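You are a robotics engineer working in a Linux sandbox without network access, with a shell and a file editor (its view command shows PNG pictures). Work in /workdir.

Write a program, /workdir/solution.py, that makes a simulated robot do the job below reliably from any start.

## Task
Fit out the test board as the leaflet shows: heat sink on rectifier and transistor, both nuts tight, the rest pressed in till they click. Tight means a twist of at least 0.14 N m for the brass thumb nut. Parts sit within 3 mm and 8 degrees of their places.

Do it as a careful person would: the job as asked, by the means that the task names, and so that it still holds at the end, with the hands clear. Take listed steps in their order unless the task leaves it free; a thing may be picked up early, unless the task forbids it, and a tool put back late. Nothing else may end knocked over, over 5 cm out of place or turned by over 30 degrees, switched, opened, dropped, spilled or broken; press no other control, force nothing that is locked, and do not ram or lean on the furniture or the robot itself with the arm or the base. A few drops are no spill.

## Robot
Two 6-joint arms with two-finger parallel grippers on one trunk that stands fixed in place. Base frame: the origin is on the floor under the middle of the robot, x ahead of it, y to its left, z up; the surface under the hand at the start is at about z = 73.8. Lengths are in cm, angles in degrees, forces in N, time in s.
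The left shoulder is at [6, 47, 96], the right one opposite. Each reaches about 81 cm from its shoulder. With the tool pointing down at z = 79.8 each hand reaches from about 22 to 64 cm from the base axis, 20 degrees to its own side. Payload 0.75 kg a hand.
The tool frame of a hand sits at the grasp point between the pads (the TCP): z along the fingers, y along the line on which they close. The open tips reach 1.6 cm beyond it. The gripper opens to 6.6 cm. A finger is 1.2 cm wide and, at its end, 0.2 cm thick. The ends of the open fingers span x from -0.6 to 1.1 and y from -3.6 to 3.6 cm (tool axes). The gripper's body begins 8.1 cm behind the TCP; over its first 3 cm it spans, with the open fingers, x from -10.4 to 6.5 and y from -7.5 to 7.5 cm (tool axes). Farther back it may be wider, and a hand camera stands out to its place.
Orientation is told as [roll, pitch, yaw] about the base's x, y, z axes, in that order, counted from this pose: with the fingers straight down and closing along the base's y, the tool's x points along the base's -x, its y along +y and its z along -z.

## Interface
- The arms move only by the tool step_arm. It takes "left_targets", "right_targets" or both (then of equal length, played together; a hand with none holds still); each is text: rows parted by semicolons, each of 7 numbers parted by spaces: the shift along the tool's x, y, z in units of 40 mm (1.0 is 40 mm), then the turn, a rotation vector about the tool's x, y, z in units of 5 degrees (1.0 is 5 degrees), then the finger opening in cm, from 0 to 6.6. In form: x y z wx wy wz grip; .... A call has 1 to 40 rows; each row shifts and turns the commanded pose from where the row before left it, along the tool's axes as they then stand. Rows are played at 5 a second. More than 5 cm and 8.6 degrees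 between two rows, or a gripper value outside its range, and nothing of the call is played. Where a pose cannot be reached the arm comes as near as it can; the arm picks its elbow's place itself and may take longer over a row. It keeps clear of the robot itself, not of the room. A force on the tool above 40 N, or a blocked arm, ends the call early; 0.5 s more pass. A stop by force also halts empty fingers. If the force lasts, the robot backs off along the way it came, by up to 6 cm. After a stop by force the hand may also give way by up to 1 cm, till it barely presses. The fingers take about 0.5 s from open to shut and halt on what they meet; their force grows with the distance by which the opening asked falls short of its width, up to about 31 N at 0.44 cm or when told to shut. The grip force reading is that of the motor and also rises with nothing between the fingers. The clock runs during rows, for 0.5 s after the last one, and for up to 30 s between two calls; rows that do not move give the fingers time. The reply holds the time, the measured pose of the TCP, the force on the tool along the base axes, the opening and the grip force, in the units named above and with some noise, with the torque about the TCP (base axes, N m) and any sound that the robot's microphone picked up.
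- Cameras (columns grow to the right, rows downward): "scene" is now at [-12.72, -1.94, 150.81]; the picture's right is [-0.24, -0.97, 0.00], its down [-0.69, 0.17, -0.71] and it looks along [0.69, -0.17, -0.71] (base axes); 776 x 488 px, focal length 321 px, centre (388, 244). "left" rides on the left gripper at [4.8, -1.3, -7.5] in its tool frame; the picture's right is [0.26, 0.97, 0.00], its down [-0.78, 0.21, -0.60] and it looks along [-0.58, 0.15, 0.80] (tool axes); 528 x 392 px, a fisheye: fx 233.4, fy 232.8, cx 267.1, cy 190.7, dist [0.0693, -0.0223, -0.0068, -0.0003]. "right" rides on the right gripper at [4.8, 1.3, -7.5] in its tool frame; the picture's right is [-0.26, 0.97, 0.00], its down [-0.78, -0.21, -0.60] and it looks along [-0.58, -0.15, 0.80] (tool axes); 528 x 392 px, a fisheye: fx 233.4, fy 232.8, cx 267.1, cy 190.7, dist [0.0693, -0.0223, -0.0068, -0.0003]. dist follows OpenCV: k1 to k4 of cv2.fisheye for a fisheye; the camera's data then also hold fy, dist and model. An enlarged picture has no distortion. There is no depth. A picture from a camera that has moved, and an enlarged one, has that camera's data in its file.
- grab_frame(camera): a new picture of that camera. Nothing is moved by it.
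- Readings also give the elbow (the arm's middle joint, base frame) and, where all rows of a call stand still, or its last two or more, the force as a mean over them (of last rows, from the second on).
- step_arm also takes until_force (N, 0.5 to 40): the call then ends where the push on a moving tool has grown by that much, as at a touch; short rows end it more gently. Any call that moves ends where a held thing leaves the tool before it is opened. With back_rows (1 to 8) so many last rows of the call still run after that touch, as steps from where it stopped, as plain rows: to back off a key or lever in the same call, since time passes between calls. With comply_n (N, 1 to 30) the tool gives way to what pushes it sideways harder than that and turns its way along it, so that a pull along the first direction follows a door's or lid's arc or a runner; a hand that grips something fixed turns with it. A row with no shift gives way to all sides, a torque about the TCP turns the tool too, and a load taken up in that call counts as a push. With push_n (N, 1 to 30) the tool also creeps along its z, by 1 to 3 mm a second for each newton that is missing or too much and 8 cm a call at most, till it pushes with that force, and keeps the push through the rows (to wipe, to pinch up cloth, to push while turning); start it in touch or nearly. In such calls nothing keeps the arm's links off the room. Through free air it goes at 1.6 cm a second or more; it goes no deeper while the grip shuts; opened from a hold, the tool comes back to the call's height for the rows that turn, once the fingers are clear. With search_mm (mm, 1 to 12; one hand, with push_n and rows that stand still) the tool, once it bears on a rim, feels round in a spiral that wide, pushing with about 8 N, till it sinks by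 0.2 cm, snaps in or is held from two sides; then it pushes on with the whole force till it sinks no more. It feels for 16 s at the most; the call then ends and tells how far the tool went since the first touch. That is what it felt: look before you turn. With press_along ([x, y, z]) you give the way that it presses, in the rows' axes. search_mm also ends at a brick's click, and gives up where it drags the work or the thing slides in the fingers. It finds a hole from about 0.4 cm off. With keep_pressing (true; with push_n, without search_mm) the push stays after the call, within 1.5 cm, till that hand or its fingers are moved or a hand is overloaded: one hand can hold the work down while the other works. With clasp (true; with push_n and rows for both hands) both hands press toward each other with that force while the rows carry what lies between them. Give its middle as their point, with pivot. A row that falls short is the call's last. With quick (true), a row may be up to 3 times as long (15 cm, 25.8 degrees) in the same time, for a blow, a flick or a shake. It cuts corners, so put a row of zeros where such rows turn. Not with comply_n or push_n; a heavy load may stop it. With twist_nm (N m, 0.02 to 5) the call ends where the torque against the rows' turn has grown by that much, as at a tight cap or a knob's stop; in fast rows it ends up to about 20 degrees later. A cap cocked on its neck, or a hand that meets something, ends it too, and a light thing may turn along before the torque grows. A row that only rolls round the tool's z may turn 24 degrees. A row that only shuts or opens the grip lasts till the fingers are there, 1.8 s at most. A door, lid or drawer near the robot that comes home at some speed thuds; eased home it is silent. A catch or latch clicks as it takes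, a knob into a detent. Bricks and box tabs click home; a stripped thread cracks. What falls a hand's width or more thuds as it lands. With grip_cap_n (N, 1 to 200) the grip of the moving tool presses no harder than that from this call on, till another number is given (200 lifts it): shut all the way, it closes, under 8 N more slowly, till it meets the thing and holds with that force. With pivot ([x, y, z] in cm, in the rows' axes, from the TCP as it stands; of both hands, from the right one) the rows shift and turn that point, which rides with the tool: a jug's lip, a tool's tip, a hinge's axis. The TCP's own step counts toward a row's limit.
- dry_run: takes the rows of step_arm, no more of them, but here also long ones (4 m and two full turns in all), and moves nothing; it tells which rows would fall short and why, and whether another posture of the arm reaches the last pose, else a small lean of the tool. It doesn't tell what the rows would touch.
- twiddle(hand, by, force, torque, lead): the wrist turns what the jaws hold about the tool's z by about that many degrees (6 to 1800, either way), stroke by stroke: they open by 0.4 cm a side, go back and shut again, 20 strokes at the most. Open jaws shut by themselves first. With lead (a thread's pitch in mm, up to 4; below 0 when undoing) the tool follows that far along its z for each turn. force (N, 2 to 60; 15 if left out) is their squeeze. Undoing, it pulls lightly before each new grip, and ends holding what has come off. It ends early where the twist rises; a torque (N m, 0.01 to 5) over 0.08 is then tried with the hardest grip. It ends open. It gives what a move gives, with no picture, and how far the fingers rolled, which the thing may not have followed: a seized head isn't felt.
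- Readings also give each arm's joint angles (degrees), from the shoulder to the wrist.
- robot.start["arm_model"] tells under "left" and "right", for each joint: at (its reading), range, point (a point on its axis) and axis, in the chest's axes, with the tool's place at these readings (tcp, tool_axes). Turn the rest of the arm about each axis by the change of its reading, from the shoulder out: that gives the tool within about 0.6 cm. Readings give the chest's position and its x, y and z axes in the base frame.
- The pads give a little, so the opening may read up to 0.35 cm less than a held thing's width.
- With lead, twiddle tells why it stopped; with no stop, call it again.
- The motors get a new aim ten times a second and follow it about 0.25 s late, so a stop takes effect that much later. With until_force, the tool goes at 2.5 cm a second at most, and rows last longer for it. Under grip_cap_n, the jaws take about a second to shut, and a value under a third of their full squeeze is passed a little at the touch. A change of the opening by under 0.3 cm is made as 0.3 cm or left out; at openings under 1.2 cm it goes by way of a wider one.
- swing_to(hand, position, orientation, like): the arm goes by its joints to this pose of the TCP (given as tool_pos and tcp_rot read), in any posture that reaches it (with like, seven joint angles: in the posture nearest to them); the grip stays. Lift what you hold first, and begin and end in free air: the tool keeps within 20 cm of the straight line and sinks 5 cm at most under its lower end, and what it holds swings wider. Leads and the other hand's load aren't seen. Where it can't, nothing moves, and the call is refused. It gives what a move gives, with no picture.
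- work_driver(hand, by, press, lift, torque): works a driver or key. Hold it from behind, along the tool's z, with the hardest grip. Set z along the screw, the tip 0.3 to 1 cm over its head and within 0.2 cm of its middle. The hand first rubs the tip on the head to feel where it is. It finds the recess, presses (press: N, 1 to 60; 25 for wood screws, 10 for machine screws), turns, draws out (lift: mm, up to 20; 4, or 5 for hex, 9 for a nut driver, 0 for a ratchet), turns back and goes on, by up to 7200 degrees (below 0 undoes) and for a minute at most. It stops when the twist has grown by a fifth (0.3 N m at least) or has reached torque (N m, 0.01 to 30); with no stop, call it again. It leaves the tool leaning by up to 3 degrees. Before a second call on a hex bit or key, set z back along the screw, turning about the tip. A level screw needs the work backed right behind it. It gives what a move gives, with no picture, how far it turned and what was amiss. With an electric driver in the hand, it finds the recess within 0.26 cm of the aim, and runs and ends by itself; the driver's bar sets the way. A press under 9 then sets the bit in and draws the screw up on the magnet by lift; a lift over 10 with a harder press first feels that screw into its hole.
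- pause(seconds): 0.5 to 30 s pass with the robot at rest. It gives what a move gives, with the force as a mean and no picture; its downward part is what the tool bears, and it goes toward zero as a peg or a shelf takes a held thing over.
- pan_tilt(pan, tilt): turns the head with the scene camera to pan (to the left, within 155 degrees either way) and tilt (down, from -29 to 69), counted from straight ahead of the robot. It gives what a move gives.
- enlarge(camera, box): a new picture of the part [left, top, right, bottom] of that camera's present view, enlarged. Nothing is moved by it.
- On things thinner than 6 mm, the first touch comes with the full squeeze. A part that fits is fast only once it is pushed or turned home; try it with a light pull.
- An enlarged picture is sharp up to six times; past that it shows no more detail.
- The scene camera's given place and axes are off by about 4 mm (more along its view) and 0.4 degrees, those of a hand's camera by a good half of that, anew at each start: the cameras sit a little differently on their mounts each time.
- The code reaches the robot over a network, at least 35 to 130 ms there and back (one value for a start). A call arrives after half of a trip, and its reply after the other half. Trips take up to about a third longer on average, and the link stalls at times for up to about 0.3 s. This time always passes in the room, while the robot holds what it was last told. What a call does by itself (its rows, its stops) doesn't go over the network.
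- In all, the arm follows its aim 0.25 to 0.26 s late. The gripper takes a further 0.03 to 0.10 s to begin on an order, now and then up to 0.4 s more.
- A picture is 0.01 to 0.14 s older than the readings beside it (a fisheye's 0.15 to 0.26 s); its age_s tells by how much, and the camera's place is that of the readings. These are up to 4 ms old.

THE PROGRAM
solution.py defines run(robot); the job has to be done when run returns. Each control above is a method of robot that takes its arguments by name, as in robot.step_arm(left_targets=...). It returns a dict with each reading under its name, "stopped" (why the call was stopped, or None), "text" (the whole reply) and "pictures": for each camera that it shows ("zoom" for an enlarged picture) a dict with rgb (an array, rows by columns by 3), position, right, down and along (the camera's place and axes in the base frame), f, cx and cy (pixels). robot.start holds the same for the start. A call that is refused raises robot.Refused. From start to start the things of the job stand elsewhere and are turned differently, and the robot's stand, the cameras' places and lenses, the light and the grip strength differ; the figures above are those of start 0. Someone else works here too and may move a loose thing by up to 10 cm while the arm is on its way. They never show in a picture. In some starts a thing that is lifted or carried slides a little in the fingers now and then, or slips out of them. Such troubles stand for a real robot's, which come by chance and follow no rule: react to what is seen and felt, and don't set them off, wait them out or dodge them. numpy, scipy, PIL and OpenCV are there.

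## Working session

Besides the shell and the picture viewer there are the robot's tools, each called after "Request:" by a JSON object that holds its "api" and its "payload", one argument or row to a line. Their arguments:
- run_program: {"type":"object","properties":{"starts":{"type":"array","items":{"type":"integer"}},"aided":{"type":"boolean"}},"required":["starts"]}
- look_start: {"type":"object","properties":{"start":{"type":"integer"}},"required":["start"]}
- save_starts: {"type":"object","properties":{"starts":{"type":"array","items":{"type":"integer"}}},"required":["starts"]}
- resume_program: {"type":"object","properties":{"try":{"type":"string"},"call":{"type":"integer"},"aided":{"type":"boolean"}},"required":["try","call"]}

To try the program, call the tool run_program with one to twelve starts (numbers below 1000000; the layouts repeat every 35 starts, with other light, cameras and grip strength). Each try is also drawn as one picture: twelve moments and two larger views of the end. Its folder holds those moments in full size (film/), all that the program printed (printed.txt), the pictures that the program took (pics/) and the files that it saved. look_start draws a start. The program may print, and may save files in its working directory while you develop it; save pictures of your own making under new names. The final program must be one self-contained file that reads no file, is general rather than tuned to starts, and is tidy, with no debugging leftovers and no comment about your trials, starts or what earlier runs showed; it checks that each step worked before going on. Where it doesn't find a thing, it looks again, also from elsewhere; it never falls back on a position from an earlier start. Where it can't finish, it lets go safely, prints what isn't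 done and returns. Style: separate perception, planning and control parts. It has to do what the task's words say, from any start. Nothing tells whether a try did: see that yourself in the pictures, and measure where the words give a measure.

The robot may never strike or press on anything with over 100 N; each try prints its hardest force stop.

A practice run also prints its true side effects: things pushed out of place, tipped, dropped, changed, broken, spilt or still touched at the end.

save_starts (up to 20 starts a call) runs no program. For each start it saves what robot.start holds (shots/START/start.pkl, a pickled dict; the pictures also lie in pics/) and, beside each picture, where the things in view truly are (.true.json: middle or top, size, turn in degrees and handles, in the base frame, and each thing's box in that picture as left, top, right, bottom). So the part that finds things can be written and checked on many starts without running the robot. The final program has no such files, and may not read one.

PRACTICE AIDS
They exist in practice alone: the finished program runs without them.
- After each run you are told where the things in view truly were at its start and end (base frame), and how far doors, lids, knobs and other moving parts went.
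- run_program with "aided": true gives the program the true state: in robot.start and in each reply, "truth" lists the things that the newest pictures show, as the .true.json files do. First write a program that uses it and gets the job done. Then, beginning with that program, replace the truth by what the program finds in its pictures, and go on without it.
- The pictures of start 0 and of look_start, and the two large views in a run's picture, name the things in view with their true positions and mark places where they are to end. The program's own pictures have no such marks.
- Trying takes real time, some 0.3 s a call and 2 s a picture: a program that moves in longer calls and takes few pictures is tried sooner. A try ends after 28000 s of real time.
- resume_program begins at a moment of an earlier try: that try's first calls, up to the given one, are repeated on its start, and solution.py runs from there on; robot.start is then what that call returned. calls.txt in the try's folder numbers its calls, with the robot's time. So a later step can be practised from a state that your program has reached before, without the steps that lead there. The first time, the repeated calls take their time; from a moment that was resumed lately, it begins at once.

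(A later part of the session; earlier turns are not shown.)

```bash
cd /workdir && cat src/k_skills.py
```

```text
# =============================================================================================
# Control: handling parts
# =============================================================================================

class Hold:
    """A part between an arm's fingers; grip is its pose in the tool's frame, first_grip that since it last slid."""

    def __init__(self, arm, part, grip, width):
        self.arm, self.part, self.width = arm, part, width
        self.grip = self.first_grip = grip

    def follow(self):
        self.part.pose = self.arm.tool @ self.grip

    def tool_for(self, T, height=0.0):
        """The tool's pose with which the part is at a pose, or so far over it."""
        return shifted(T, UP * height) @ inverse(self.grip)

    @property
    def firm(self):
        return abs(self.arm.width - self.width + 0.1) < 0.45 * min(1.0, self.width)

    def renew(self):
        """Shuts the fingers once more, and tells whether the part is still between them, however turned."""
        self.arm.set_fingers(0.0)
        if not self.firm and self.arm.width > 0.5:
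            self.width = self.arm.width + 0.1
        return self.firm


class Worker:
    """The skills: moving about, picking parts up, setting them down and fixing them in their places."""

    PARKING = {"left": pose(TOOL_DOWN, (30.0, 44.0, 105.0)), "right": pose(TOOL_DOWN, (30.0, -44.0, 105.0))}
    TOUCH, NUDGE, PRESSES, HARD_PRESS = 2.5, 7.0, (15.0, 21.0, 27.0), 33.0
    GENTLE_GRIP, FULL_GRIP = 8.0, 200.0

    def __init__(self, rig, arms, scene, planner):
        self.rig, self.arms, self.scene, self.planner = rig, arms, scene, planner
        self.hold, self.wrenches, self.nuts_tight = None, {}, False
        self.clicked, self.jammed = set(), set()

    def terrain(self):
        """Everything but a held part; a blanket lies over the table while no part is known."""
        parts = self.scene.others(self.hold and self.hold.part)
        return Terrain(self.rig.board, parts, TABLE_HEIGHT + 5.0 * (not self.scene.parts))

    def parked(self, arm):
        return norm(arm.tool[:3, 3] - self.PARKING[arm.hand][:3, 3]) < 6

    def park(self, arm):
        """Takes an arm out of the way, where it also sheds the drift that many calls leave in its commanded pose."""
        q = arm.chain.posture(self.PARKING[arm.hand])
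        if not self.parked(arm):
            self.go(arm, q, FULL_OPENING)
        if arm.calls > 10:
            arm.swing(q)

    def clear_view(self):
        for arm in self.arms.values():
            self.park(arm)

    def go(self, arm, q, opening=None):
        points = [finger_points(arm.width), finger_points(opening or arm.width), PALM_POINTS]
        if self.hold and self.hold.arm is arm:
            points.append(apply(self.hold.grip, body_points(self.hold.part.kind, 0.5)))
        if arm.chain.room(q) < -4:
            raise Mishap("a pose is out of reach")
        arm.follow(route(arm.chain, arm.q, q, self.terrain(), np.vstack(points)), opening=opening)

    def travel(self, arm, q, opening=None):
        """Takes an arm to a posture over all things, with the other arm out of the way."""
        for other in self.arms.values():
            if other is not arm or arm.calls > 40 and not self.hold:
                self.park(other)
        self.go(arm, q, opening)

    def close_look(self, point, span, axis=None, shunned=()):
        """Takes a hand's camera to a point, and returns the view."""
        hand, q = self.planner.viewpoint(point, span, self.terrain(), self.arms, axis, shunned)
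        self.travel(self.arms[hand], q, FULL_OPENING)
        return self.scene.look(hand, point, span + 4.0)

    def inspect(self, part):
        """Unless it is known how a part lies, looks at it closely, from more sides if need be."""
        eyes = [view.eye for view in part.views]
        for count in range(0 if part.views and part.sureness >= 0.9 else 4):
            axis = part.pose[:3, 2] if part.sureness < 1 and count < 2 else None
            view = self.close_look(part.centre, part.kind.span, axis, eyes)
            self.scene.examine(part, view)
            eyes.append(view.eye)
            if part.well_known:
                return

    def pick(self, part, transfer):
        """Takes hold of a part. False if it turns out to lie otherwise than was planned for."""
        arm, kind = self.arms[transfer.hand], part.kind
        tool = transfer.start @ transfer.grasp
        height = part.corners[:, 2].max() + 1.3 - apply(tool, TIP)[2]
        opening = min(FULL_OPENING, transfer.width + self.planner.ROOM_TO_PICK)
        self.travel(arm, arm.chain.posture(shifted(tool, UP * height)), opening)
        self.scene.examine(part, self.scene.look_at(arm.hand, part))
        start = kind.nearest_like(part.pose, transfer.start)
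        change = difference(start, transfer.start)
        if norm(change[:3]) > 0.5 or norm(change[3:]) > 8:
            return False
        tool = start @ transfer.grasp
        arm.follow(arm.line(shifted(tool, UP * height), tool))
        miss = arm.close_in(tool)
        note("arrive", miss, difference(arm.tool, tool)[3:])  #DEV
        part.views = []
        if norm(miss[:2]) > 0.38 or abs(miss[2]) > 0.45:
            raise Mishap(f"the fingers didn't get down around the {kind.name}")
        for squeeze in (self.GENTLE_GRIP, self.FULL_GRIP):
            arm.set_fingers(0.0, grip_cap_n=squeeze)
            note("width", squeeze, arm.width, round(transfer.width, 2), arm.reply[arm.hand + "_grasp_force"])  #DEV
            grip = inverse(arm.tool) @ start
            grip[1, 3] -= apply(grip @ transfer.grasp, TIP)[1]
            hold, width = Hold(arm, part, grip, transfer.width), arm.width
            if not hold.firm:
                arm.set_fingers(opening, grip_cap_n=self.FULL_GRIP)
                raise Mishap(f"the fingers closed to {width:.1f} cm on the {kind.name}")
        self.hold = hold
        return True

    def carry(self, T, height):
        """Takes the held part to a height over a pose and looks how it now sits in the fingers."""
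        hold = self.hold
        self.travel(hold.arm, hold.arm.chain.posture(hold.tool_for(T, height)))
        hold.follow()
        if not hold.firm:
            raise Mishap(f"the {hold.part.kind.name} has slipped")
        self.scene.see_held(hold)
        if not np.isfinite(self.planner.cost_to_leave(hold, T[None], self.terrain())[0]):
            note("would collide or not reach")  #DEV
            if self.planner.strain(hold.arm.hand, hold.tool_for(T, 0.6)) == np.inf:
                raise Mishap(f"the {hold.part.kind.name} has turned in the fingers")

    def lower(self, T, top, bottom, force):
        """Lowers the held part gently between two heights over a pose, and tells how far from that pose it stops."""
        hold, arm = self.hold, self.hold.arm
        above = hold.tool_for(T, top)
        clear = shifted(arm.tool, UP * max(0.0, top - difference(arm.tool @ hold.grip, T)[2]))
        path = [arm.line(clear, above, above, step=0.3), arm.line(hold.tool_for(T, bottom), step=0.15, start=above)]
        arm.bear_down(np.vstack(path), force)
        hold.follow()
        if not hold.firm:
            raise Mishap(f"the {hold.part.kind.name} has slipped")
        return difference(hold.part.pose, T)[:3]

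    def release(self, room):
        """Opens the fingers and lifts them off the part."""
        hold, arm = self.hold, self.hold.arm
        arm.relax()
        hold.follow()
        arm.set_fingers(min(FULL_OPENING, hold.width + room))
        self.hold = None
        with contextlib.suppress(Slip):
            arm.rise(hold.part.corners[:, 2].max() + 1.5 - apply(arm.tool, TIP)[2])
        arm.regain()

    def put_down(self, T):
        """Sets the held part on the table and sees how it stands."""
        hold = self.hold
        self.carry(T, 1.6)
        off = self.lower(T, 0.6, -0.15, 1.5)
        note("put down", off)  #DEV
        if off[2] > 0.6:
            raise Mishap(f"the {hold.part.kind.name} met something over the table")
        self.release(self.planner.ROOM_TO_PICK)
        self.scene.examine(hold.part, self.scene.look_at(hold.arm.hand, hold.part))

    def set_aside(self):
        """Sets the held part down at a free spot: in a way that it can rest or, failing that, as it is held."""
        hold, kind = self.hold, self.hold.part.kind
        hold.arm.rise(2.5)
        hold.follow()
        self.scene.see_held(hold)
        terrain = self.terrain()
        for rests in ([rest for rest in RESTS[kind] if usual(kind, rest)], RESTS[kind],
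                      [standing(kind, hold.part.pose[:3, :3])]):
            poses = np.array([T @ alike for T in self.planner.staging_poses(kind, terrain, rests)
                              for alike in kind.alike]).reshape(-1, 4, 4)
            costs = self.planner.cost_to_leave(hold, poses, terrain)
            if np.isfinite(costs).any():
                self.put_down(poses[costs.argmin()])
                return
        raise Mishap(f"there is no way to set the {kind.name} down")

    def touch_rim(self, seat, entry):
        """Sets the held part down beside the opening; tells its height there, and how far it drifted on the way."""
        aside = unit(self.hold.arm.tool[:3, 1] * (1, 1, 0))
        aside *= 0.45 if aside @ seat[:3, 2] > -0.02 else -0.45
        for level in entry - np.array([0.0, 0.2, 0.4]):
            off = self.lower(shifted(seat, aside), level + 0.45, level - 0.2, self.TOUCH)
            note(" rim", aside[:2], "->", off[:2], "z %.2f" % (off[2] - entry), truth(self.hold.part))  #DEV
            if level - 0.22 < off[2] < entry + 0.45:
                return off[2], off * (0.4, 0.4, 0)
        raise Mishap(f"the {self.hold.part.kind.name} doesn't come to rest where it should")

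    def wiggle(self, T, force):
        """Presses the held part lightly toward a pose while taking it round a small circle, and then pushes."""
        hold, arm = self.hold, self.hold.arm
        middle, radii = hold.tool_for(T), np.minimum(np.arange(2, 18) / 10, 1.0)
        ring = [shifted(middle, step) for step in np.tile(circle(0.24, 8), (2, 1)) * radii[:, None]]
        arm.bear_down(arm.chain.posture(np.array(ring + [middle])), force, kept=self.TOUCH)
        hold.follow()

    def size_up(self, place, goal, doubt):
        """Looks at the held part just over its place; returns its seat's pose and a hunch of how far that is off."""
        hold, arm = self.hold, self.hold.arm
        arm.follow(arm.line(shifted(arm.tool, UP * 0.3), hold.tool_for(self.rig.board @ goal, place.entry + 0.6)))
        hold.follow()
        fit = self.scene.see_over_board(hold)
        frame = hold.part.pose @ inverse(fit.pose)
        sight = unit(hold.part.centre - apply(arm.tool, CAMERA_PLACES[arm.hand]))
        return frame @ goal, Hunch(frame[:3, :3] @ fit.covariance[:3, :3] @ frame[:3, :3].T, sight, doubt)

    def feel_way_in(self, place, goal):
        """Brings the held part into the mouth of its socket or onto its studs, and returns its seat's pose."""
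        hold = self.hold
        self.carry(self.rig.board @ goal, place.entry + 1.6)
        enough, misses = min(0.33, 0.75 * place.entry), []
        for doubt in (0.07, 0.13, 0.18):
            seat, hunch = self.size_up(place, goal, doubt)
            rim, drift = self.touch_rim(seat, place.entry)
            hunch.add_height(rim - place.entry + 0.04)
            for miss in misses:
                hunch.add_miss(miss, 0.25)
            for count in range(6):
                aim = hunch.best_aim()
                off = landing = self.lower(shifted(seat, aim - drift), rim + 0.4, rim - 0.12, self.TOUCH) + aim - drift
                note(" peck", aim[:2], "->", off[:2], "drop %.2f" % (rim - off[2]), difference(hold.part.pose, seat)[3:], truth(hold.part, place))  #DEV
                if rim - off[2] < enough:
                    caught = rim - off[2] > 0.08
                    over = off if caught else (aim + off) / 2
                    self.wiggle(shifted(seat, over * (1, 1, 0) + UP * (rim - 0.3 - 0.15 * caught)),
                                self.NUDGE if caught and place.fixing == CLICKED else self.TOUCH)
                    off = difference(hold.part.pose, seat)[:3]
                    note("  on", off[:2], "drop %.2f" % (rim - off[2]), truth(hold.part, place))  #DEV
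                    enough = max(0.2, enough - 0.04 * (count > 0 and rim - off[2] > 0.08))
                if rim - off[2] > enough:
                    return shifted(seat, off * (1, 1, 0) + UP * (rim - place.entry))
                for miss, trust in ((landing, 0.5 if rim - landing[2] > 0.08 else 0.85), (off, 0.7), (aim, 0.3)):
                    hunch.add_miss(miss, trust)
                misses += [landing, off]
                drift += (landing - aim) * (1, 1, 0) / (count + 3)
                rim = min(max(rim, off[2] - 0.1), place.entry + 0.3)
        raise Mishap(f"the {hold.part.kind.name} didn't go into its place")

    def sink(self, seat, force, kept=0.0):
        """Pushes the held part on down to its seat, and tells how high over that it stays."""
        hold, arm = self.hold, self.hold.arm
        arm.bear_down(arm.line(hold.tool_for(seat, -0.05), step=0.15), force, 3, kept)
        hold.follow()
        note(" sink", force, difference(hold.part.pose, seat), arm.sounds, truth(hold.part))  #DEV
        return difference(hold.part.pose, seat)[2]

    def set_in(self, place, goal, force):
        """Brings the held part all the way into its place, and returns its seat's pose."""
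        for _ in range(3):
            seat = self.feel_way_in(place, goal)
            if self.sink(seat, force) < (0.22 if place.fixing == LAID else 0.3):
                return seat
            self.hold.arm.rise(place.entry + 0.5)
        raise Mishap(f"the {place.kind.name} doesn't go down in its place")

    def check_seat(self, part, place, hand):
        """Looks from a hand, and then from the head with the arms out of the way, whether a part is in its place."""
        views = [self.scene.board_view(hand, part.centre, part.kind.span + 7.0)]
        self.clear_view()
        if not self.scene.see_in_place(part, place, views + [self.scene.board_overview()]):
            self.jammed.add(place)
            raise Mishap(f"the {part.kind.name} isn't seen in its place")

    def lay(self, place, goal):
        part, arm = self.hold.part, self.hold.arm
        seat = self.set_in(place, goal, self.TOUCH)
        if angle_between(goal[:3, 2], UP) > 1:
            downhill = unit(seat[:3, 2] * (1, 1, 0))
            arm.bear_down(arm.line(shifted(arm.tool, 0.2 * downhill), step=0.07), 1.0, kept=1.0)
        self.release(self.planner.ROOM_TO_FREE)
        self.check_seat(part, place, arm.hand)

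    def click(self, place, goal):
        """Presses the held part in, no harder than it needs; a last push on its top follows if the grip won't do."""
        part, arm = self.hold.part, self.hold.arm
        arm.sounds = []
        self.clicked.discard(place)
        try:
            seat, kept = self.set_in(place, goal, self.NUDGE + 2.0), self.NUDGE
            for force in self.PRESSES:
                if not arm.heard_click:
                    self.sink(seat, force, kept)
                    kept = force
        except Mishap:
            if not arm.heard_click:
                raise
        self.release(self.planner.ROOM_TO_FREE)
        if arm.heard_click:
            part.pose = self.rig.board @ goal
            self.clicked.add(place)
        else:
            self.check_seat(part, place, arm.hand)
            if not self.press_top(part, place):
                raise Mishap(f"the {part.kind.name} didn't click")

    def poise(self, spot, terrain):
        """Takes shut fingertips over a spot; returns the arm, and the tool's pose with which they would touch it."""
        hand, tool = self.planner.pusher(spot, terrain)
        arm = self.arms[hand]
        self.travel(arm, arm.chain.posture(shifted(tool, UP * 1.5)), 0.0)
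        return arm, tool

    def drag(self, part):
        """Draws a part that can't be taken where it lies a little way into the open, with fingertips on its top."""
        terrain = Terrain(self.rig.board, self.scene.others(part))
        spot, way = self.planner.way_out(part, terrain)
        (arm, tool), centre = self.poise(spot, terrain), part.centre
        self.scene.examine(part, self.scene.look_at(arm.hand, part))
        tool = shifted(tool, part.centre - centre)
        arm.follow(arm.line(shifted(tool, UP * 0.4)))
        part.views = []
        arm.bear_down(arm.line(shifted(tool, -UP * 0.1), step=0.15), self.TOUCH)
        note("drag", way, difference(arm.tool, tool), truth(part))  #DEV
        arm.bear_down(arm.line(shifted(arm.tool, way), step=0.2), self.TOUCH, kept=self.TOUCH)
        note("dragged", difference(arm.tool, tool), truth(part))  #DEV
        part.pose = shifted(part.pose, way / 2)
        arm.relax()
        arm.rise(2.0)

    def press_top(self, part, place):
        """Pushes on the top of a part in its place with shut fingers; True if it clicks."""
        for shift in (0.0, 0.25):
            arm, tool = self.poise(apply(part.pose, (shift, 0.0, part.kind.size[2])), self.terrain())
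            arm.follow(arm.line(shifted(tool, UP * 0.4)))
            arm.sounds, kept = [], 0.0
            for force in (self.PRESSES[1], self.HARD_PRESS):
                if not arm.heard_click:
                    arm.bear_down(arm.line(shifted(tool, -UP * 0.15), step=0.15), force, 4, kept)
                    note(" top", force, difference(arm.tool, tool), arm.sounds, truth(part))  #DEV
                    kept = force
            arm.relax()
            arm.rise(2.0)
            if arm.heard_click:
                self.clicked.add(place)
                return True
        self.jammed.add(place)
        return False

    def screw(self, place, goal):
        """Puts the held nut on its stud."""
        nut, arm = self.hold.part, self.hold.arm
        self.feel_way_in(place, shifted(goal, -UP * FIRST_THREAD))
        arm.bear_down(arm.line(shifted(arm.tool, -UP * 0.15)), self.TOUCH)
        self.release(self.planner.ROOM_TO_PICK)
        self.take_on(nut, place)

    def take_on(self, nut, place):
        self.wrenches[place], self.nuts_tight = Wrench(self, nut, place), False

    def fix_as_it_sits(self, part, place):
        """Finishes a part that is found in its place already; False if it isn't there or has to be set in anew."""
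        if not part.sits_at(self.rig.board @ place.pose, 0.75 if place.fixing == SCREWED else 0.3):
            return False
        if place in self.jammed:
            self.jammed.remove(place)
            return False
        if place.fixing == SCREWED:
            self.take_on(part, place)
        return place.fixing != CLICKED or place in self.clicked or self.press_top(part, place)

    def tighten_nuts(self):
        """Tightens both nuts by turns, for one alone would lever the heat sink off the parts under it."""
        first, second = self.wrenches.values()
        first.run_down()
        second.run_down()
        second.tighten(3)
        first.tighten(3)
        second.tighten(2)
        self.nuts_tight = True


class Wrench:
    """Turns a nut on its stud stroke by stroke, and keeps count of how high it stands over the heat sink."""

    NEARLY_DOWN, DOWN = 0.08, 0.05
    TWIST, LAST_TURN = 0.18, 45.0

    def __init__(self, worker, nut, place):
        self.worker, self.scene, self.nut, self.place = worker, worker.scene, nut, place
        self.foot = apply(worker.rig.board, place.at)
        self.height, self.shift = FIRST_THREAD, np.zeros(3)
        self.stalls = 0
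        self.ratchet = self.arm = None
        self.seen_height()

    def seen_height(self):
        self.worker.clear_view()
        height = self.scene.see_nut(self.nut, self.place, [self.scene.board_overview()])
        note("nut height", height, self.height, truth(self.nut))  #DEV
        if height is None:
            raise Mishap("the nut isn't seen on its stud")
        return height

    def approach(self):
        """Brings the open fingers down around the nut."""
        worker = self.worker
        self.ratchet = worker.planner.ratchet(self.foot, Terrain(worker.rig.board, self.scene.others(self.nut)))
        self.arm = arm = worker.arms[self.ratchet.hand]
        middle = self.ratchet.poses(2 * self.ratchet.step, self.height)[1]
        worker.travel(arm, arm.chain.posture(shifted(middle, UP * 1.8)), self.ratchet.opening)
        self.shift = apply(self.scene.board_view(arm.hand, self.nut.centre, 12.0)[1], self.place.at) - self.foot
        arm.follow(arm.line(shifted(middle, self.shift + UP * 0.5)))

    def stroke(self, angle):
        """Takes the nut, turns it by up to an angle and lets go."""
        arm, ratchet = self.arm, self.ratchet
        tools = pose(None, self.shift) @ ratchet.poses(angle, self.height)
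        way_back = pose(None, self.shift + UP * (max(self.height, 0.0) + 0.3)) @ ratchet.between(arm.tool, tools[0])
        arm.follow(paced(arm.chain.posture(np.concatenate([way_back, tools[:1]]))), familiar=True)
        for _ in range(3):
            miss = apply(arm.tool, TIP) - apply(tools[0], TIP)
            if norm(miss) < 0.25:
                break
            arm.follow(arm.line(shifted(tools[0], UP * 0.4), tools[0]))
        path = paced(arm.chain.posture(tools))
        push, twist = 2.0 * (self.height > FIRST_THREAD - PITCH), self.TWIST * (self.height < self.DOWN)
        path = np.vstack([path, path[-1]])
        aims = arm.aims(path, [arm.chain.torques(q, push, twist) for q in path])
        arm.set_fingers(0.0)
        if abs(arm.width - self.nut.kind.size[0]) > 0.55:
            arm.set_fingers(ratchet.opening)
            raise Mishap("the fingers don't find the nut on its stud")
        try:
            arm.play(aims)
            self.stalls += self.height < self.DOWN
        except Mishap as mishap:
            print("A stroke on the nut ended early:", mishap)
        note("stroke", "miss", miss, "end", difference(arm.tool, tools[-1])[[0, 1, 2, 5]], "w", arm.width, "Mz", arm.reply[arm.hand + "_moment"][2], "h %.3f" % self.height, (truth(self.nut) or "")[15:])  #DEV
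        arm.set_fingers(ratchet.opening)
        self.height -= PITCH * ratchet.step * (len(tools) - 1) / 360
        if arm.astray or arm.calls > 80:
            arm.regain()
            self.approach()

    def run_down(self):
        """Turns the nut down till it is seen to be just short of the heat sink."""
        for _ in range(4):
            if self.height < self.NEARLY_DOWN + 0.01:
                return
            self.approach()
            while self.height > self.NEARLY_DOWN + 0.005:
                self.stroke((self.height - self.NEARLY_DOWN) / PITCH * 360)
            self.arm.rise(2.5)
            seen = self.seen_height()
            self.height = seen - 0.05 if seen > self.NEARLY_DOWN + 0.15 else self.height
        raise Mishap("the nut doesn't run down its stud")

    def tighten(self, stalls):
        """Turns the nut on till it has withstood the hardest grip in so many strokes in a row, then a long one.

        The short strokes end half a flute on, so the flutes show whether the nut has followed.
        """
        self.approach()
        self.stalls, before = 0, self.scene.see_flutes(self.nut, self.arm.hand)
        while self.stalls < stalls:
            if self.height < -0.3:
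                raise Mishap("the nut doesn't get tight")
            flutes = 0.5 if self.stalls or self.ratchet.stroke < 1.5 * 360 / FLUTES else 1.5
            self.stroke(flutes * 360 / FLUTES)
            after = self.scene.see_flutes(self.nut, self.arm.hand)
            note("flutes", flutes, "%.1f" % (np.degrees(np.angle(after * np.conj(before))) / FLUTES), "%.1f" % abs(after), (truth(self.nut) or "")[5:])  #DEV
            if abs(np.angle(after * np.conj(before))) > 0.9:
                self.stalls = 0
            before = after
        for _ in range(math.ceil(self.LAST_TURN / self.ratchet.stroke)):
            self.stroke(self.LAST_TURN)
        self.arm.rise(2.5)
```

```bash
cd /workdir && cat dev/x9.py dev/harness.py dev/mk.sh dev/final.sh dev/rp.py dev/b6.py; ls runs/056_start1401 | head -30; ls runs/056_start1402 | head -30;  ls runs/056_start1404 | head -30
```

```text
_carry=Worker.carry
def carry(s,T,height):
    hold=s.hold; name=hold.part.kind.name; arm=hold.arm
    final=s.scene.on_board(T[None,:2,3])[0]
    if final and G.drops.get(name,0)>0:
        G.drops[name]-=1
        for o in s.arms.values():
            if o is not arm: s.park(o)
        pts=np.vstack([finger_points(arm.width),PALM_POINTS,apply(hold.grip,body_points(hold.part.kind,.5))])
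        path=route(arm.chain,arm.q,arm.chain.posture(hold.tool_for(T,height)),s.terrain(),pts)
        c=np.array([apply(inverse(s.rig.board)@arm.chain.forward(q)@hold.grip,hold.part.kind.middle) for q in path])
        out=(np.abs(c[:,:2])-np.array(BOARD_FRAME)/2).max(1); w=np.r_[0,np.linalg.norm(np.diff(c[:,:2],axis=0),axis=1)]*(out<2.5)*(1+2*(out>-1.5))
        if w.sum()>0:
            i=G.rng.choice(len(path),p=w/w.sum()); path=[arm.chain.eased(q) for q in path[:i+1]]; path+=path[-1:]*2
            note('DROP',name,c[i])
            with contextlib.suppress(Slip): arm.play(arm.aims(path),[0.0]*(len(path)-4)+[min(6.6,hold.width+2)]*min(4,len(path)))
            arm.set_fingers(min(6.6,hold.width+2.5)); arm.astray=True
            raise Slip('DROP '+name)
    return _carry(s,T,height)
Worker.carry=carry
_inspect=Worker.inspect
def inspect(s,part):
    n=G.tap.n; _inspect(s,part)
    l=[x for x in G.tap.now if NAMES.get(x['name'])==part.kind.name]
    if l and G.tap.n>n:
        x=min(l,key=lambda x:norm(np.subtract(x['centre'],part.centre))); note('INSPECTED',part.kind.name,part.centre-x['centre'],'tilt %.0f true %.0f z %.1f'%(angle_between(part.pose[:3,2],UP),x['tilt'],x['centre'][2]))
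Worker.inspect=inspect
def run(robot):
    n=start_no(); G.rng=np.random.default_rng(n); G.max_mishaps=45
    Worker.tighten_nuts=lambda s:setattr(s,'nuts_tight',True)
    if n<2000:
        G.drops={'heat sink':5,'rectifier':1,'transistor':1}; G.max_mishaps=14; G.stop=lambda job:sum(bool(p.place) for p in job.scene.parts)>=3
    else:
        G.drops={k:int(G.rng.random()<.7) for k in KINDS if k not in('heat sink','rectifier','transistor')}
    _print=print; msgs=[]
    globals()['print']=lambda *a:msgs.append(' '.join(map(str,a)).replace('Trouble: ','')[:60])
    try:
        job=begin(robot); job.build(); msgs.append('checked %s'%job.checked)
    except Enough as e: msgs.append('end')
    _print(' | '.join(msgs)); checkpoint(job)


# ---- development harness
import pickle,os,sys,time,io
np.set_printoptions(suppress=True,linewidth=200,precision=2,floatmode='fixed')
NAMES={'bridge rectifier':'rectifier','power transistor':'transistor','long heat sink':'heat sink','choke coil':'choke','black box capacitor':'black capacitor','grey box capacitor':'grey capacitor','small transformer':'transformer','yellow box capacitor':'yellow capacitor','plug-in relay':'relay','blue can capacitor':'blue can','purple can capacitor':'purple can','fuse carrier':'fuse carrier','control card':'control card','round buzzer':'buzzer','brass thumb nut':'nut'}
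class G: tap=None; job=None; log=None; loud=False; shows=0; stop=None; cpu=time.process_time()
class Tap:
    def __init__(s,robot): s._r=robot; s.start=robot.start; s.Refused=robot.Refused; s.n=0; s.now=robot.start.get('truth') or []; s.clock=0; s.last=robot.start
    def __getattr__(s,name):
        if name.startswith('__'): raise AttributeError(name)
        def call(**kw):
            r=getattr(s._r,name)(**kw); s.n+=1; s.now=r.get('truth') or []
            if 'left_tool_pos' in r:
                s.last=r; s.clock=r['clock']
                ex=[l for l in r['text'].split('\n') if l and not l.startswith(('left_','right_','clock','chest','head','left joints','right joints','stops so far','stopped in'))]
                if ex or r['stopped']: note('  <%s>'%name,r['stopped'] or '',' '.join(ex)[:400])
            return r
        return call
def overlay(view,kind,T):
    im=np.clip(view.image,0,255).astype(np.uint8).copy()
    i,p,a,o=kind.shape.seen_from(apply(inverse(T),view.eye)); w=apply(T,p); w=w[view.shows(w)] if len(w) else w
    for u,v in view.project(w): cv2.circle(im,(int(u*16),int(v*16)),14,(255,0,255),-1,cv2.LINE_AA,4)
    return im
def note(*a,quiet=0,show=None):
    if G.log is None: G.log=open('log.txt','a')
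    n=G.tap.n if G.tap else 0
    line='%d '%n+' '.join(str(x) for x in a if x is not None)
    if show:
        os.makedirs('ov',exist_ok=True); G.shows+=1
        cv2.imwrite('ov/%04d_%d.jpg'%(n,G.shows),overlay(*show)[...,::-1])
    G.log.write(line+'\n'); G.log.flush()
    if G.loud and not quiet: print(line)
def truth(part,place=None):
    if not G.tap: return None
    l=[x for x in G.tap.now if NAMES.get(x['name'])==part.kind.name]
    if not l: return None
    x=min(l,key=lambda x:norm(np.subtract(x['centre'],part.centre))); c=np.array(x['centre'])
    B=G.job.rig.board[:3,3]; B=np.array([round((B[0]-3.3)/5)*5+3.3,round((B[1]-.2)/5)*5+.2,75.56])
    p=min((p for p in PLACES if p.kind is part.kind),key=lambda p:norm(B+[p.at[1],-p.at[0],0]-c))
    return 'true %s yaw %.0f tilt %.0f'%(c-B-[p.at[1],-p.at[0],p.at[2]+part.kind.middle[2]],x['yaw'],x['tilt'])
class Pk(pickle.Pickler):
    def persistent_id(s,o):
        if isinstance(o,Kind): return ('k',o.name)
        if isinstance(o,Place): return ('p',PLACES.index(o))
        if isinstance(o,Tap): return ('r',0)
        if isinstance(o,type) and globals().get(o.__name__) is o and o.__module__==Job.__module__: return ('c',o.__name__)
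    def reducer_override(s,o):
        if type(o).__module__==Job.__module__ and not isinstance(o,type) and hasattr(o,'__dict__') and not callable(o):
            d=dict(o.__dict__)
            if isinstance(o,View): d['image']=np.clip(o.image+0.5,0,255).astype(np.uint8)
            if isinstance(o,Planner): d['known_grasps']={}
            if isinstance(o,Job): d.pop('troubles',0)
            return (object.__new__,(type(o),),d)
        return NotImplemented
class Un(pickle.Unpickler):
    def persistent_load(s,i): return {'k':lambda:KINDS[i[1]],'p':lambda:PLACES[i[1]],'r':lambda:G.tap,'c':lambda:globals()[i[1]]}[i[0]]()
def checkpoint(job,extra=None):
    Pk(open('cp%d.pkl'%G.tap.n,'wb')).dump((job,G.tap.n,extra)); note('CHECKPOINT clock %.0f cpu %.0f'%(G.tap.clock,time.process_time()-G.cpu),[p.kind.name[:5] for p in job.scene.parts if p.place][-2:])
def load(f):
    job,n,extra=Un(open(f,'rb')).load()
    if G.tap: G.tap.n=n
    for v in [v for p in job.scene.parts for v in p.views]+list(job.scene.lenses.values()): v.image=v.image.astype(np.float32)
    G.job=job; G.extra=extra; return job
def begin(robot,state=None):
    G.tap=Tap(robot)
    if isinstance(state,(list,tuple)): state=[s for s in state if s.split('/')[0].split('_')[1]==os.getcwd().split('_')[-1]][0]
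    G.job=load('/workdir/runs/'+state) if state else Job(G.tap)
    upgrade(G.job)
    if state and 'left_tool_pos' in robot.start and max(np.abs(G.job.arms[h].q-read_joints(robot.start,h)).max() for h in HANDS)>1: print('REPLAY DIFFERS'); raise Enough
    return G.job
def upgrade(job):
    if not hasattr(job.scene,'greys'): job.scene.greys={n:np.zeros((0,3)) for n in job.scene.lenses}
    if G.tap: job.troubles=(Mishap,G.tap.Refused,ValueError)
    for o,k,v in [(job,'prepared',True),(job,'checked',False),(job.planner,'failures',{}),(job.worker,'clicked',set()),(job.worker,'jammed',set())]+[(p,'support',0.0) for p in job.scene.parts]+[(a,'calls',50) for a in job.arms.values()]:
        if not hasattr(o,k): setattr(o,k,v)
    for o,k,v in [(p,'leaning',False) for p in job.scene.parts]+[(a,k,v) for a in job.arms.values() for k,v in (('sounds',[]),('astray',False),('play_of_joints',Arm.PLAY.copy()))]:
        if not hasattr(o,k): setattr(o,k,v)
View.cast=np.ones(3)
class Enough(Exception): pass
def on_progress(job):
    checkpoint(job)
    if G.stop and G.stop(job): raise Enough
def on_mishap(job):
    import traceback; e=sys.exc_info()[1]; note('MISHAP',e,[f.name for f in traceback.extract_tb(e.__traceback__)][1:]); checkpoint(job)
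    G.mishaps=getattr(G,'mishaps',0)+1
    if G.mishaps>getattr(G,'max_mishaps',99): raise Enough
def zoom(job,hand,part):
    o='left' if hand=='right' else 'right'
    job.scene.look(o,job.arms[o].tool[:3,3]-UP*30,2); job.scene.look('scene',part.centre,5); job.scene.look(hand,part.centre,4)
_play,_aims=Arm.play,Arm.aims
def _aims2(s,path,loads=None):
    G.path=np.array(path),loads; return _aims(s,path,loads)
def _play2(s,aims,openings=None,**o):
    q0=s.q.copy(); path=getattr(G,'path',None); G.path=None; bias=np.array(s.bias)
    try: _play(s,aims,openings,**o)
    finally:
        with open('arm.pkl','ab') as f: pickle.dump(dict(n=G.tap.n,by=sys._getframe(1).f_code.co_name,hand=s.hand,q0=q0,path=path,cmd=s.nominal.posture(np.array(aims)),q=s.q.copy(),bias=bias,F=s.reply[s.hand+'_ft_force'],M=s.reply[s.hand+'_moment'],w=s.nominal.weight(s.q),tag=getattr(G,'tag',None)),f)
Arm.play,Arm.aims=_play2,_aims2
def armlog(run):
    out=[]
    with open('/workdir/runs/%s/arm.pkl'%run,'rb') as f:
        while f.peek(1): out.append(pickle.load(f))
    return out

def dump(tag,*what):
    if not G.tap: return
    os.makedirs('dump',exist_ok=True); Pk(open('dump/%s%04d.pkl'%(tag,G.tap.n),'wb')).dump((what,G.tap.now))
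_fih,_exa=found_in_hand,Scene.examine
def found_in_hand(view,kind,grip):
    h=G.tap and G.job.worker.hold
    if h: dump('hand',view,kind,grip,h.arm.tool)
    return _fih(view,kind,grip)
def _examine(s,part,view):
    dump('exam',part,view,[(p.kind,p.pose,p.place) for p in s.others(part)],s.rig.board); return _exa(s,part,view)
Scene.examine=_examine
def start_no(): return int(os.getcwd().split('start')[-1])
#!/bin/bash
cd /workdir; cat src/*.py dev/harness.py $1 > solution.py; python3 -m py_compile solution.py
#!/bin/bash
cd /workdir; python3 - <<'P'
import glob,re
parts=[''.join(l for l in open(f) if not l.rstrip().endswith('#DEV')).strip('\n') for f in sorted(glob.glob('src/*.py'))]
open('final.py','w').write('\n\n\n'.join(parts)+'\n')
P
python3 -m py_compile final.py
import sys; exec(open('/workdir/dev/lib.py').read()); os.chdir('/tmp')
def picmap(run):
    d='/workdir/runs/'+run
    calls=[int(l.split()[0]) for l in open(d+'/calls.txt') if 'enlarge' in l]
    pics=sorted(glob.glob(d+'/pics/*_zoom.png'),key=lambda f:int(f.split('/')[-1].split('_')[0]))
    return dict(zip(calls[-len(pics):],pics))
def replay_view(job,f,hand=None):
    p=json.load(open(f[:-4]+'.json')); p['rgb']=cv2.imread(f)[...,::-1]; rig=job.rig
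    if p['position'][2]>140: v=rig.view(p,'scene'); v.cast=job.scene.cast('scene'); return v
    best=[]
    for h in ([hand] if hand else HANDS):
        T=camera_pose(p)@inverse(rig.mounts[h]); q=rig.nominal[h].posture(T)
        if np.isfinite(q).all(): best.append((-min(rig.nominal[h].room(q),3)+abs(T[1,3]-(25 if h=='left' else -25))/50,h,q))
    _,h,q=min(best,key=lambda e:e[0]); v=rig.view(p,h,q); v.cast=job.scene.cast(h); T=rig.chains[h].forward(q); v.tool=T
    v.blockers=[(T@pose(None,[0,k*3.3,0]),FINGERS[k],.12) for k in (1,-1)]
    return v
exec(open('/workdir/dev/rp.py').read())
job=load('/workdir/runs/055_start1311/cp40.pkl'); rig=job.rig; pl=job.planner; rng=np.random.default_rng(int(sys.argv[1]))
import collections; res=collections.Counter()
for i in range(40):
    B=np.array([rng.choice([43.3,48.3,53.3,58.3]),rng.choice([-4.8,.2,5.2,10.2,15.2]),75.56]); rig.first_guess=pose(turn('z',-90),B); rig.errors[:6]=0
    place=PLACES[rng.choice([j for j,p in enumerate(PLACES) if p.kind.name not in('heat sink','transistor')])]; k=place.kind
    rest=[r for r in RESTS[k] if usual(k,r)][0]
    part=Part(k,shifted(pose(turn('z',rng.uniform(0,360)))@rest,np.r_[B[:2]+(rng.uniform(2.3,3.6),rng.uniform(-44,-26)),73.5]))
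    reach=part.corners[:,0].max()-B[0]; t=time.time()
    tr=pl.first_transfer(part,place,[]); r='grasp'
    if not tr:
        ter=Terrain(rig.board,[])
        try: spot,way=pl.way_out(part,ter); pl.pusher(spot,ter); r='drag %s'%way[:2]
        except Mishap as e: r='NONE'
    res[r[:4]]+=1
    if r!='grasp': print(k.name,B[:2],'x %.1f to %.1f'%(part.centre[0]-B[0],reach),r,'%.0fs'%(time.time()-t))
print(res)
arm.pkl
calls.txt
cp1052.pkl
cp1104.pkl
cp114.pkl
cp1230.pkl
cp1285.pkl
cp142.pkl
cp193.pkl
cp206.pkl
cp234.pkl
cp272.pkl
cp299.pkl
cp421.pkl
cp46.pkl
cp526.pkl
cp57.pkl
cp624.pkl
cp762.pkl
cp914.pkl
dump
film
film.png
log.txt
ov
pics
printed.txt
solution.py
arm.pkl
calls.txt
cp1092.pkl
cp113.pkl
cp1215.pkl
cp1284.pkl
cp179.pkl
cp206.pkl
cp271.pkl
cp285.pkl
cp322.pkl
cp431.pkl
cp46.pkl
cp542.pkl
cp55.pkl
cp650.pkl
cp758.pkl
cp792.pkl
cp841.pkl
cp964.pkl
dump
film
film.png
log.txt
ov
pics
printed.txt
solution.py
arm.pkl
calls.txt
cp1064.pkl
cp1083.pkl
cp122.pkl
cp179.pkl
cp192.pkl
cp219.pkl
cp246.pkl
cp273.pkl
cp300.pkl
cp416.pkl
cp48.pkl
cp530.pkl
cp58.pkl
cp628.pkl
cp726.pkl
cp877.pkl
cp931.pkl
cp98.pkl
dump
film
film.png
log.txt
ov
pics
printed.txt
solution.py
```

```bash
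cd /workdir && cp final.py final_053.py && cp -r src src_056 && cat dev/ed.py && cat src/j_arm.py | sed -n 1,160p && for r in 1401 1402 1404; do echo == $r; grep -E "MISHAP|CHECKPOINT|DROP|INSPECTED" runs/056_start$r/log.txt | awk '{print substr($0,1,150)}' | sed -n 1,60p | grep -n -B3 -A3 "tilt 1[78]" | head -12; done
```

```text
def sub(f,a,b):
    f='/workdir/src/'+f if not f.startswith(('/','dev')) else f
    s=open(f).read(); assert s.count(a)==1,(f,a,s.count(a)); open(f,'w').write(s.replace(a,b))
def cut(f,a,b,new):
    f='/workdir/src/'+f if not f.startswith(('/','dev')) else f
    s=open(f).read(); assert s.count(a)==1,(f,a,s.count(a)); i=s.index(a); j=s.index(b,i+1) if b else len(s); open(f,'w').write(s[:i]+new+s[j:])


# =============================================================================================
# Control: one arm
# =============================================================================================

class Arm:
    """Moves an arm by rows, leading each joint by what friction, weight and a wanted push take away.

    What is still missed at the end of a free move goes into a bias, which holds near that place.
    """

    PLAY = np.array([0.28, 0.27, 0.40, 0.12, 0.13, 0.30])
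    PLAY_UNDER_WEIGHT = np.array([0.0, 0.064, 0.0, 0.0, 0.0, 0.0])
    SAG = np.array([0.0, 0.16, 0.15, 0.8, 0.5, 0.0])
    GIVE = np.array([0.6, 0.21, 0.21, 1.12, 0.54, 1.4])

    def __init__(self, robot, rig, hand):
        self.robot, self.hand = robot, hand
        self.chain, self.nominal = rig.chains[hand], rig.nominal[hand]
        self.opening = FULL_OPENING
        self.bias, self.doubt = np.zeros(6), 3.0
        self.play_of_joints = self.PLAY.copy()
        self.sounds, self.astray, self.calls = [], False, 0
        self.read(robot.start)
        self.command = self.nominal.forward(self.q)

    def read(self, reply):
        self.reply = reply
        self.q = self.nominal.joints(read_tool(reply, self.hand), read_joints(reply, self.hand))
        self.width = reply[self.hand + "_width"]
        self.sounds += re.findall("snap|pop", "".join(re.findall("heard.*", reply.get("text", ""))))

    @property
    def tool(self):
        return self.chain.forward(self.q)

    @property
    def heard_click(self):
        """Whether a catch has taken, and not let go again, since the list of sounds was last emptied."""
        return self.sounds[-1:] == ["snap"]

    def aim(self, q, way=0.0, load=0.0):
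        """The command that takes the joints to q, coming this way (per joint 1, -1, or 0 to rest there)."""
        weight = self.chain.weight(q)
        play = self.play_of_joints + self.PLAY_UNDER_WEIGHT * abs(weight)
        aim = q + way * play - self.SAG * weight + self.GIVE * load
        return nudged(self.nominal.forward(np.clip(aim, self.nominal.low, self.nominal.high)), self.bias)

    def swing(self, q):
        """A move by the joints through free air, after which the commanded pose is known exactly."""
        self.bias, self.doubt = np.zeros(6), 3.0
        T = self.aim(q)
        angles = Rotation.from_matrix(T[:3, :3] @ TOOL_DOWN).as_euler("xyz", degrees=True)
        self.read(self.robot.swing_to(hand=self.hand, position=T[:3, 3].tolist(), orientation=angles.tolist(),
                                      like=np.insert(q, 2, 0.0).tolist()))
        self.command, self.astray, self.calls = T, False, 0

    def play(self, aims, openings=None, **options):
        """Sends commanded poses as rows."""
        openings = [self.opening] * len(aims) if openings is None else openings
        rows, last = [], self.command
        for aim, opening in zip(aims, openings):
            start, step = last, difference(aim, last)
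            count = 1 + int(max(norm(step[:3]) / 4.6, norm(step[3:]) / 8.2))
            for i in range(count):
                between = nudged(start, step * (i + 1) / count)
                relative = inverse(last) @ between
                rows.append((between, np.r_[relative[:3, 3] / 4, to_rotvec(relative[:3, :3]) / 5, opening]))
                last = between
        for first in range(0, len(rows), 40):
            batch = rows[first:first + 40]
            text = ";".join(" ".join("%.5f" % value for value in row) for _, row in batch)
            self.read(self.robot.step_arm(**{self.hand + "_targets": text}, **options))
            self.command, self.opening, self.calls = batch[-1][0], batch[-1][1][6], self.calls + 1
            trouble = self.reply["stopped"] or "".join(re.findall("out of reach.*", self.reply["text"]))
            if trouble:
                self.command, self.astray = self.nominal.forward(self.q), True
                raise (Slip if "left the tool" in trouble else Mishap)(f"the {self.hand} arm stopped: {trouble}")

    def aims(self, path, loads=None):
        """Commands for joint postures, one a row, each with the torques that the joints are to give."""
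        aims, last, way = [], self.q, np.zeros(6)
        for i, q in enumerate(path):
            moving = np.abs(q - last) > 0.03
            way, last = np.where(moving, np.sign(q - last), way), np.where(moving, q, last)
            aims.append(self.aim(q, way, 0.0 if loads is None else loads[i]))
        return aims

    def follow(self, path, opening=None, familiar=False):
        """Goes through joint postures and comes to rest at the last, in free air; a new opening is taken halfway.

        familiar tells that the bias was learnt there.
        """
        path = [self.chain.eased(q) for q in path]
        goal = self.nominal.forward(path[-1])
        change = difference(goal, self.nominal.forward(self.q))
        distance = 0.0 if familiar else norm(change[:3]) + norm(change[3:]) / 3
        self.bias *= max(0.0, 1 - distance / 60)
        self.doubt = min(3.0, self.doubt + (0.1 if familiar else 0.03) + (distance / 12) ** 2)
        aims = self.aims(path)
        aims += aims[-1:] * 2 + [self.aim(path[-1])]
        self.play(aims, [self.opening if opening is None or 2 * i < len(path) else opening for i in range(len(aims))])
        self.learn_play(*self.nominal.posture(np.array(aims[-2:]))[:, 0])
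        gain = self.doubt / (self.doubt + 1)
        self.bias += gain * np.clip(difference(goal, self.nominal.forward(self.q)), -0.6, 0.6)
        self.doubt *= 1 - gain

    def close_in(self, tool):
        """Corrects the way to a pose till the fingertips are there or stand on something; tells their miss."""
        miss, before = apply(self.tool, TIP) - apply(tool, TIP), 1.1
        for _ in range(4):
            if norm(miss) < 0.17 or miss[2] > max(0.3, before - 0.06):
                break
            self.follow(self.line(tool))
            miss, before = apply(self.tool, TIP) - apply(tool, TIP), miss[2]
        return miss

    def learn_play(self, leading, resting):
        """Learns the waist's play from how far it stayed behind the last command that led it."""
        if abs(leading - resting) > 0.05:
            behind = np.clip(np.sign(leading - resting) * (leading - self.q[0]), 0.1, 0.5)
            self.play_of_joints[0] += 0.08 * (behind - self.play_of_joints[0])

    def bear_down(self, path, force, rows=3, kept=0.0):
        """Goes through joint postures, keeping one downward push at the fingertips, and then builds up another."""
        path = [self.chain.eased(q) for q in path]
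        forces = np.r_[np.full(len(path), kept), np.linspace(kept, force, rows + 1)[1:], force]
        self.play(self.aims(path + path[-1:] * (rows + 1), np.outer(forces, self.chain.torques(path[-1], 1.0))))

    def line(self, *poses, step=0.5, start=None):
        """Postures along straight ways through tool poses."""
        tools, start = [], self.tool if start is None else start
        for T in poses:
            change = difference(T, start)
            count = max(1, math.ceil(max(norm(change[:3]), norm(change[3:]) / 4) / step))
            tools += [nudged(start, change * (i + 1) / count) for i in range(count)]
            start = T
        path = self.chain.posture(np.array(tools))
        if not np.isfinite(path).all():
            raise Mishap("a pose is out of reach")
        return path

    def rise(self, height):
        self.follow(self.line(shifted(self.tool, UP * height)))

    def relax(self):
        """Takes all push off the tool where it stands."""
        self.play([self.aim(self.q)] * 2)

    def regain(self):
        """After a stop, whose commanded pose isn't told, rises into free air and takes up a known one."""
        if self.astray:
            self.rise(4.0)
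            self.swing(self.chain.posture(shifted(self.tool, UP)))

    def set_fingers(self, opening, **options):
        self.play([self.command] * 3, [opening] * 3, **options)
== 1401
9-140 DROP rectifier [ 8.71 -9.07  3.41]
10-142 MISHAP DROP rectifier ['advance', 'bring', 'lay', 'set_in', 'feel_way_in', 'carry']
11-142 CHECKPOINT clock 365 cpu 68 ['trans']
12:158 INSPECTED rectifier [-0.35  0.14 -0.03] tilt 180 true 180 z 74.4
13-193 CHECKPOINT clock 489 cpu 93 ['trans', 'recti']
14-198 INSPECTED heat sink [-0.60  0.07  0.04] tilt 0 true 0 z 75.0
15-204 DROP heat sink [ -1.64 -10.93   2.51]
--
27-297 DROP heat sink [-0.02 -8.71  6.42]
28-299 MISHAP DROP heat sink ['advance', 'bring', 'lay', 'set_in', 'feel_way_in', 'carry']
29-299 CHECKPOINT clock 808 cpu 243 ['trans', 'recti']
30:318 INSPECTED heat sink [-0.55  0.02  0.08] tilt 179 true 180 z 75.0
== 1402
12-204 DROP rectifier [-12.73  -3.39   3.35]
13-206 MISHAP DROP rectifier ['advance', 'bring', 'lay', 'set_in', 'feel_way_in', 'carry']
14-206 CHECKPOINT clock 592 cpu 186 ['trans']
15:222 INSPECTED rectifier [ 0.63  0.26 -0.04] tilt 180 true 180 z 74.4
16-271 CHECKPOINT clock 750 cpu 211 ['trans', 'recti']
17-276 INSPECTED heat sink [0.78 0.20 0.08] tilt 0 true 0 z 75.0
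18-283 DROP heat sink [-3.23  0.96  5.07]
--
22-320 DROP heat sink [ 2.33 -8.99  3.92]
23-322 MISHAP DROP heat sink ['advance', 'bring', 'lay', 'set_in', 'feel_way_in', 'carry']
24-322 CHECKPOINT clock 907 cpu 278 ['trans', 'recti']
25:341 INSPECTED heat sink [0.65 0.21 0.03] tilt 180 true 180 z 75.0
== 1404
31-298 DROP heat sink [ 1.66 -8.57  6.66]
32-300 MISHAP DROP heat sink ['advance', 'bring', 'lay', 'set_in', 'feel_way_in', 'carry']
33-300 CHECKPOINT clock 804 cpu 231 ['trans', 'recti']
34:319 INSPECTED heat sink [-0.61  0.93 -0.10] tilt 180 true 180 z 75.0
35:332 INSPECTED heat sink [-0.69  0.80 -0.04] tilt 179 true 180 z 75.0
36:343 INSPECTED heat sink [-0.52  0.73 -0.03] tilt 180 true 180 z 75.0
37:354 INSPECTED heat sink [-0.55  0.83 -0.01] tilt 180 true 180 z 75.0
38:376 INSPECTED heat sink [-0.61  0.81  0.00] tilt 180 true 180 z 75.0
39:387 INSPECTED heat sink [-0.48  0.78  0.02] tilt 180 true 180 z 75.0
40:398 INSPECTED heat sink [-0.69  0.79 -0.02] tilt 179 true 180 z 75.0
41-416 MISHAP the heat sink keeps lying wrong ['advance', 'bring']
42-416 CHECKPOINT clock 1190 cpu 376 ['trans', 'recti']
```

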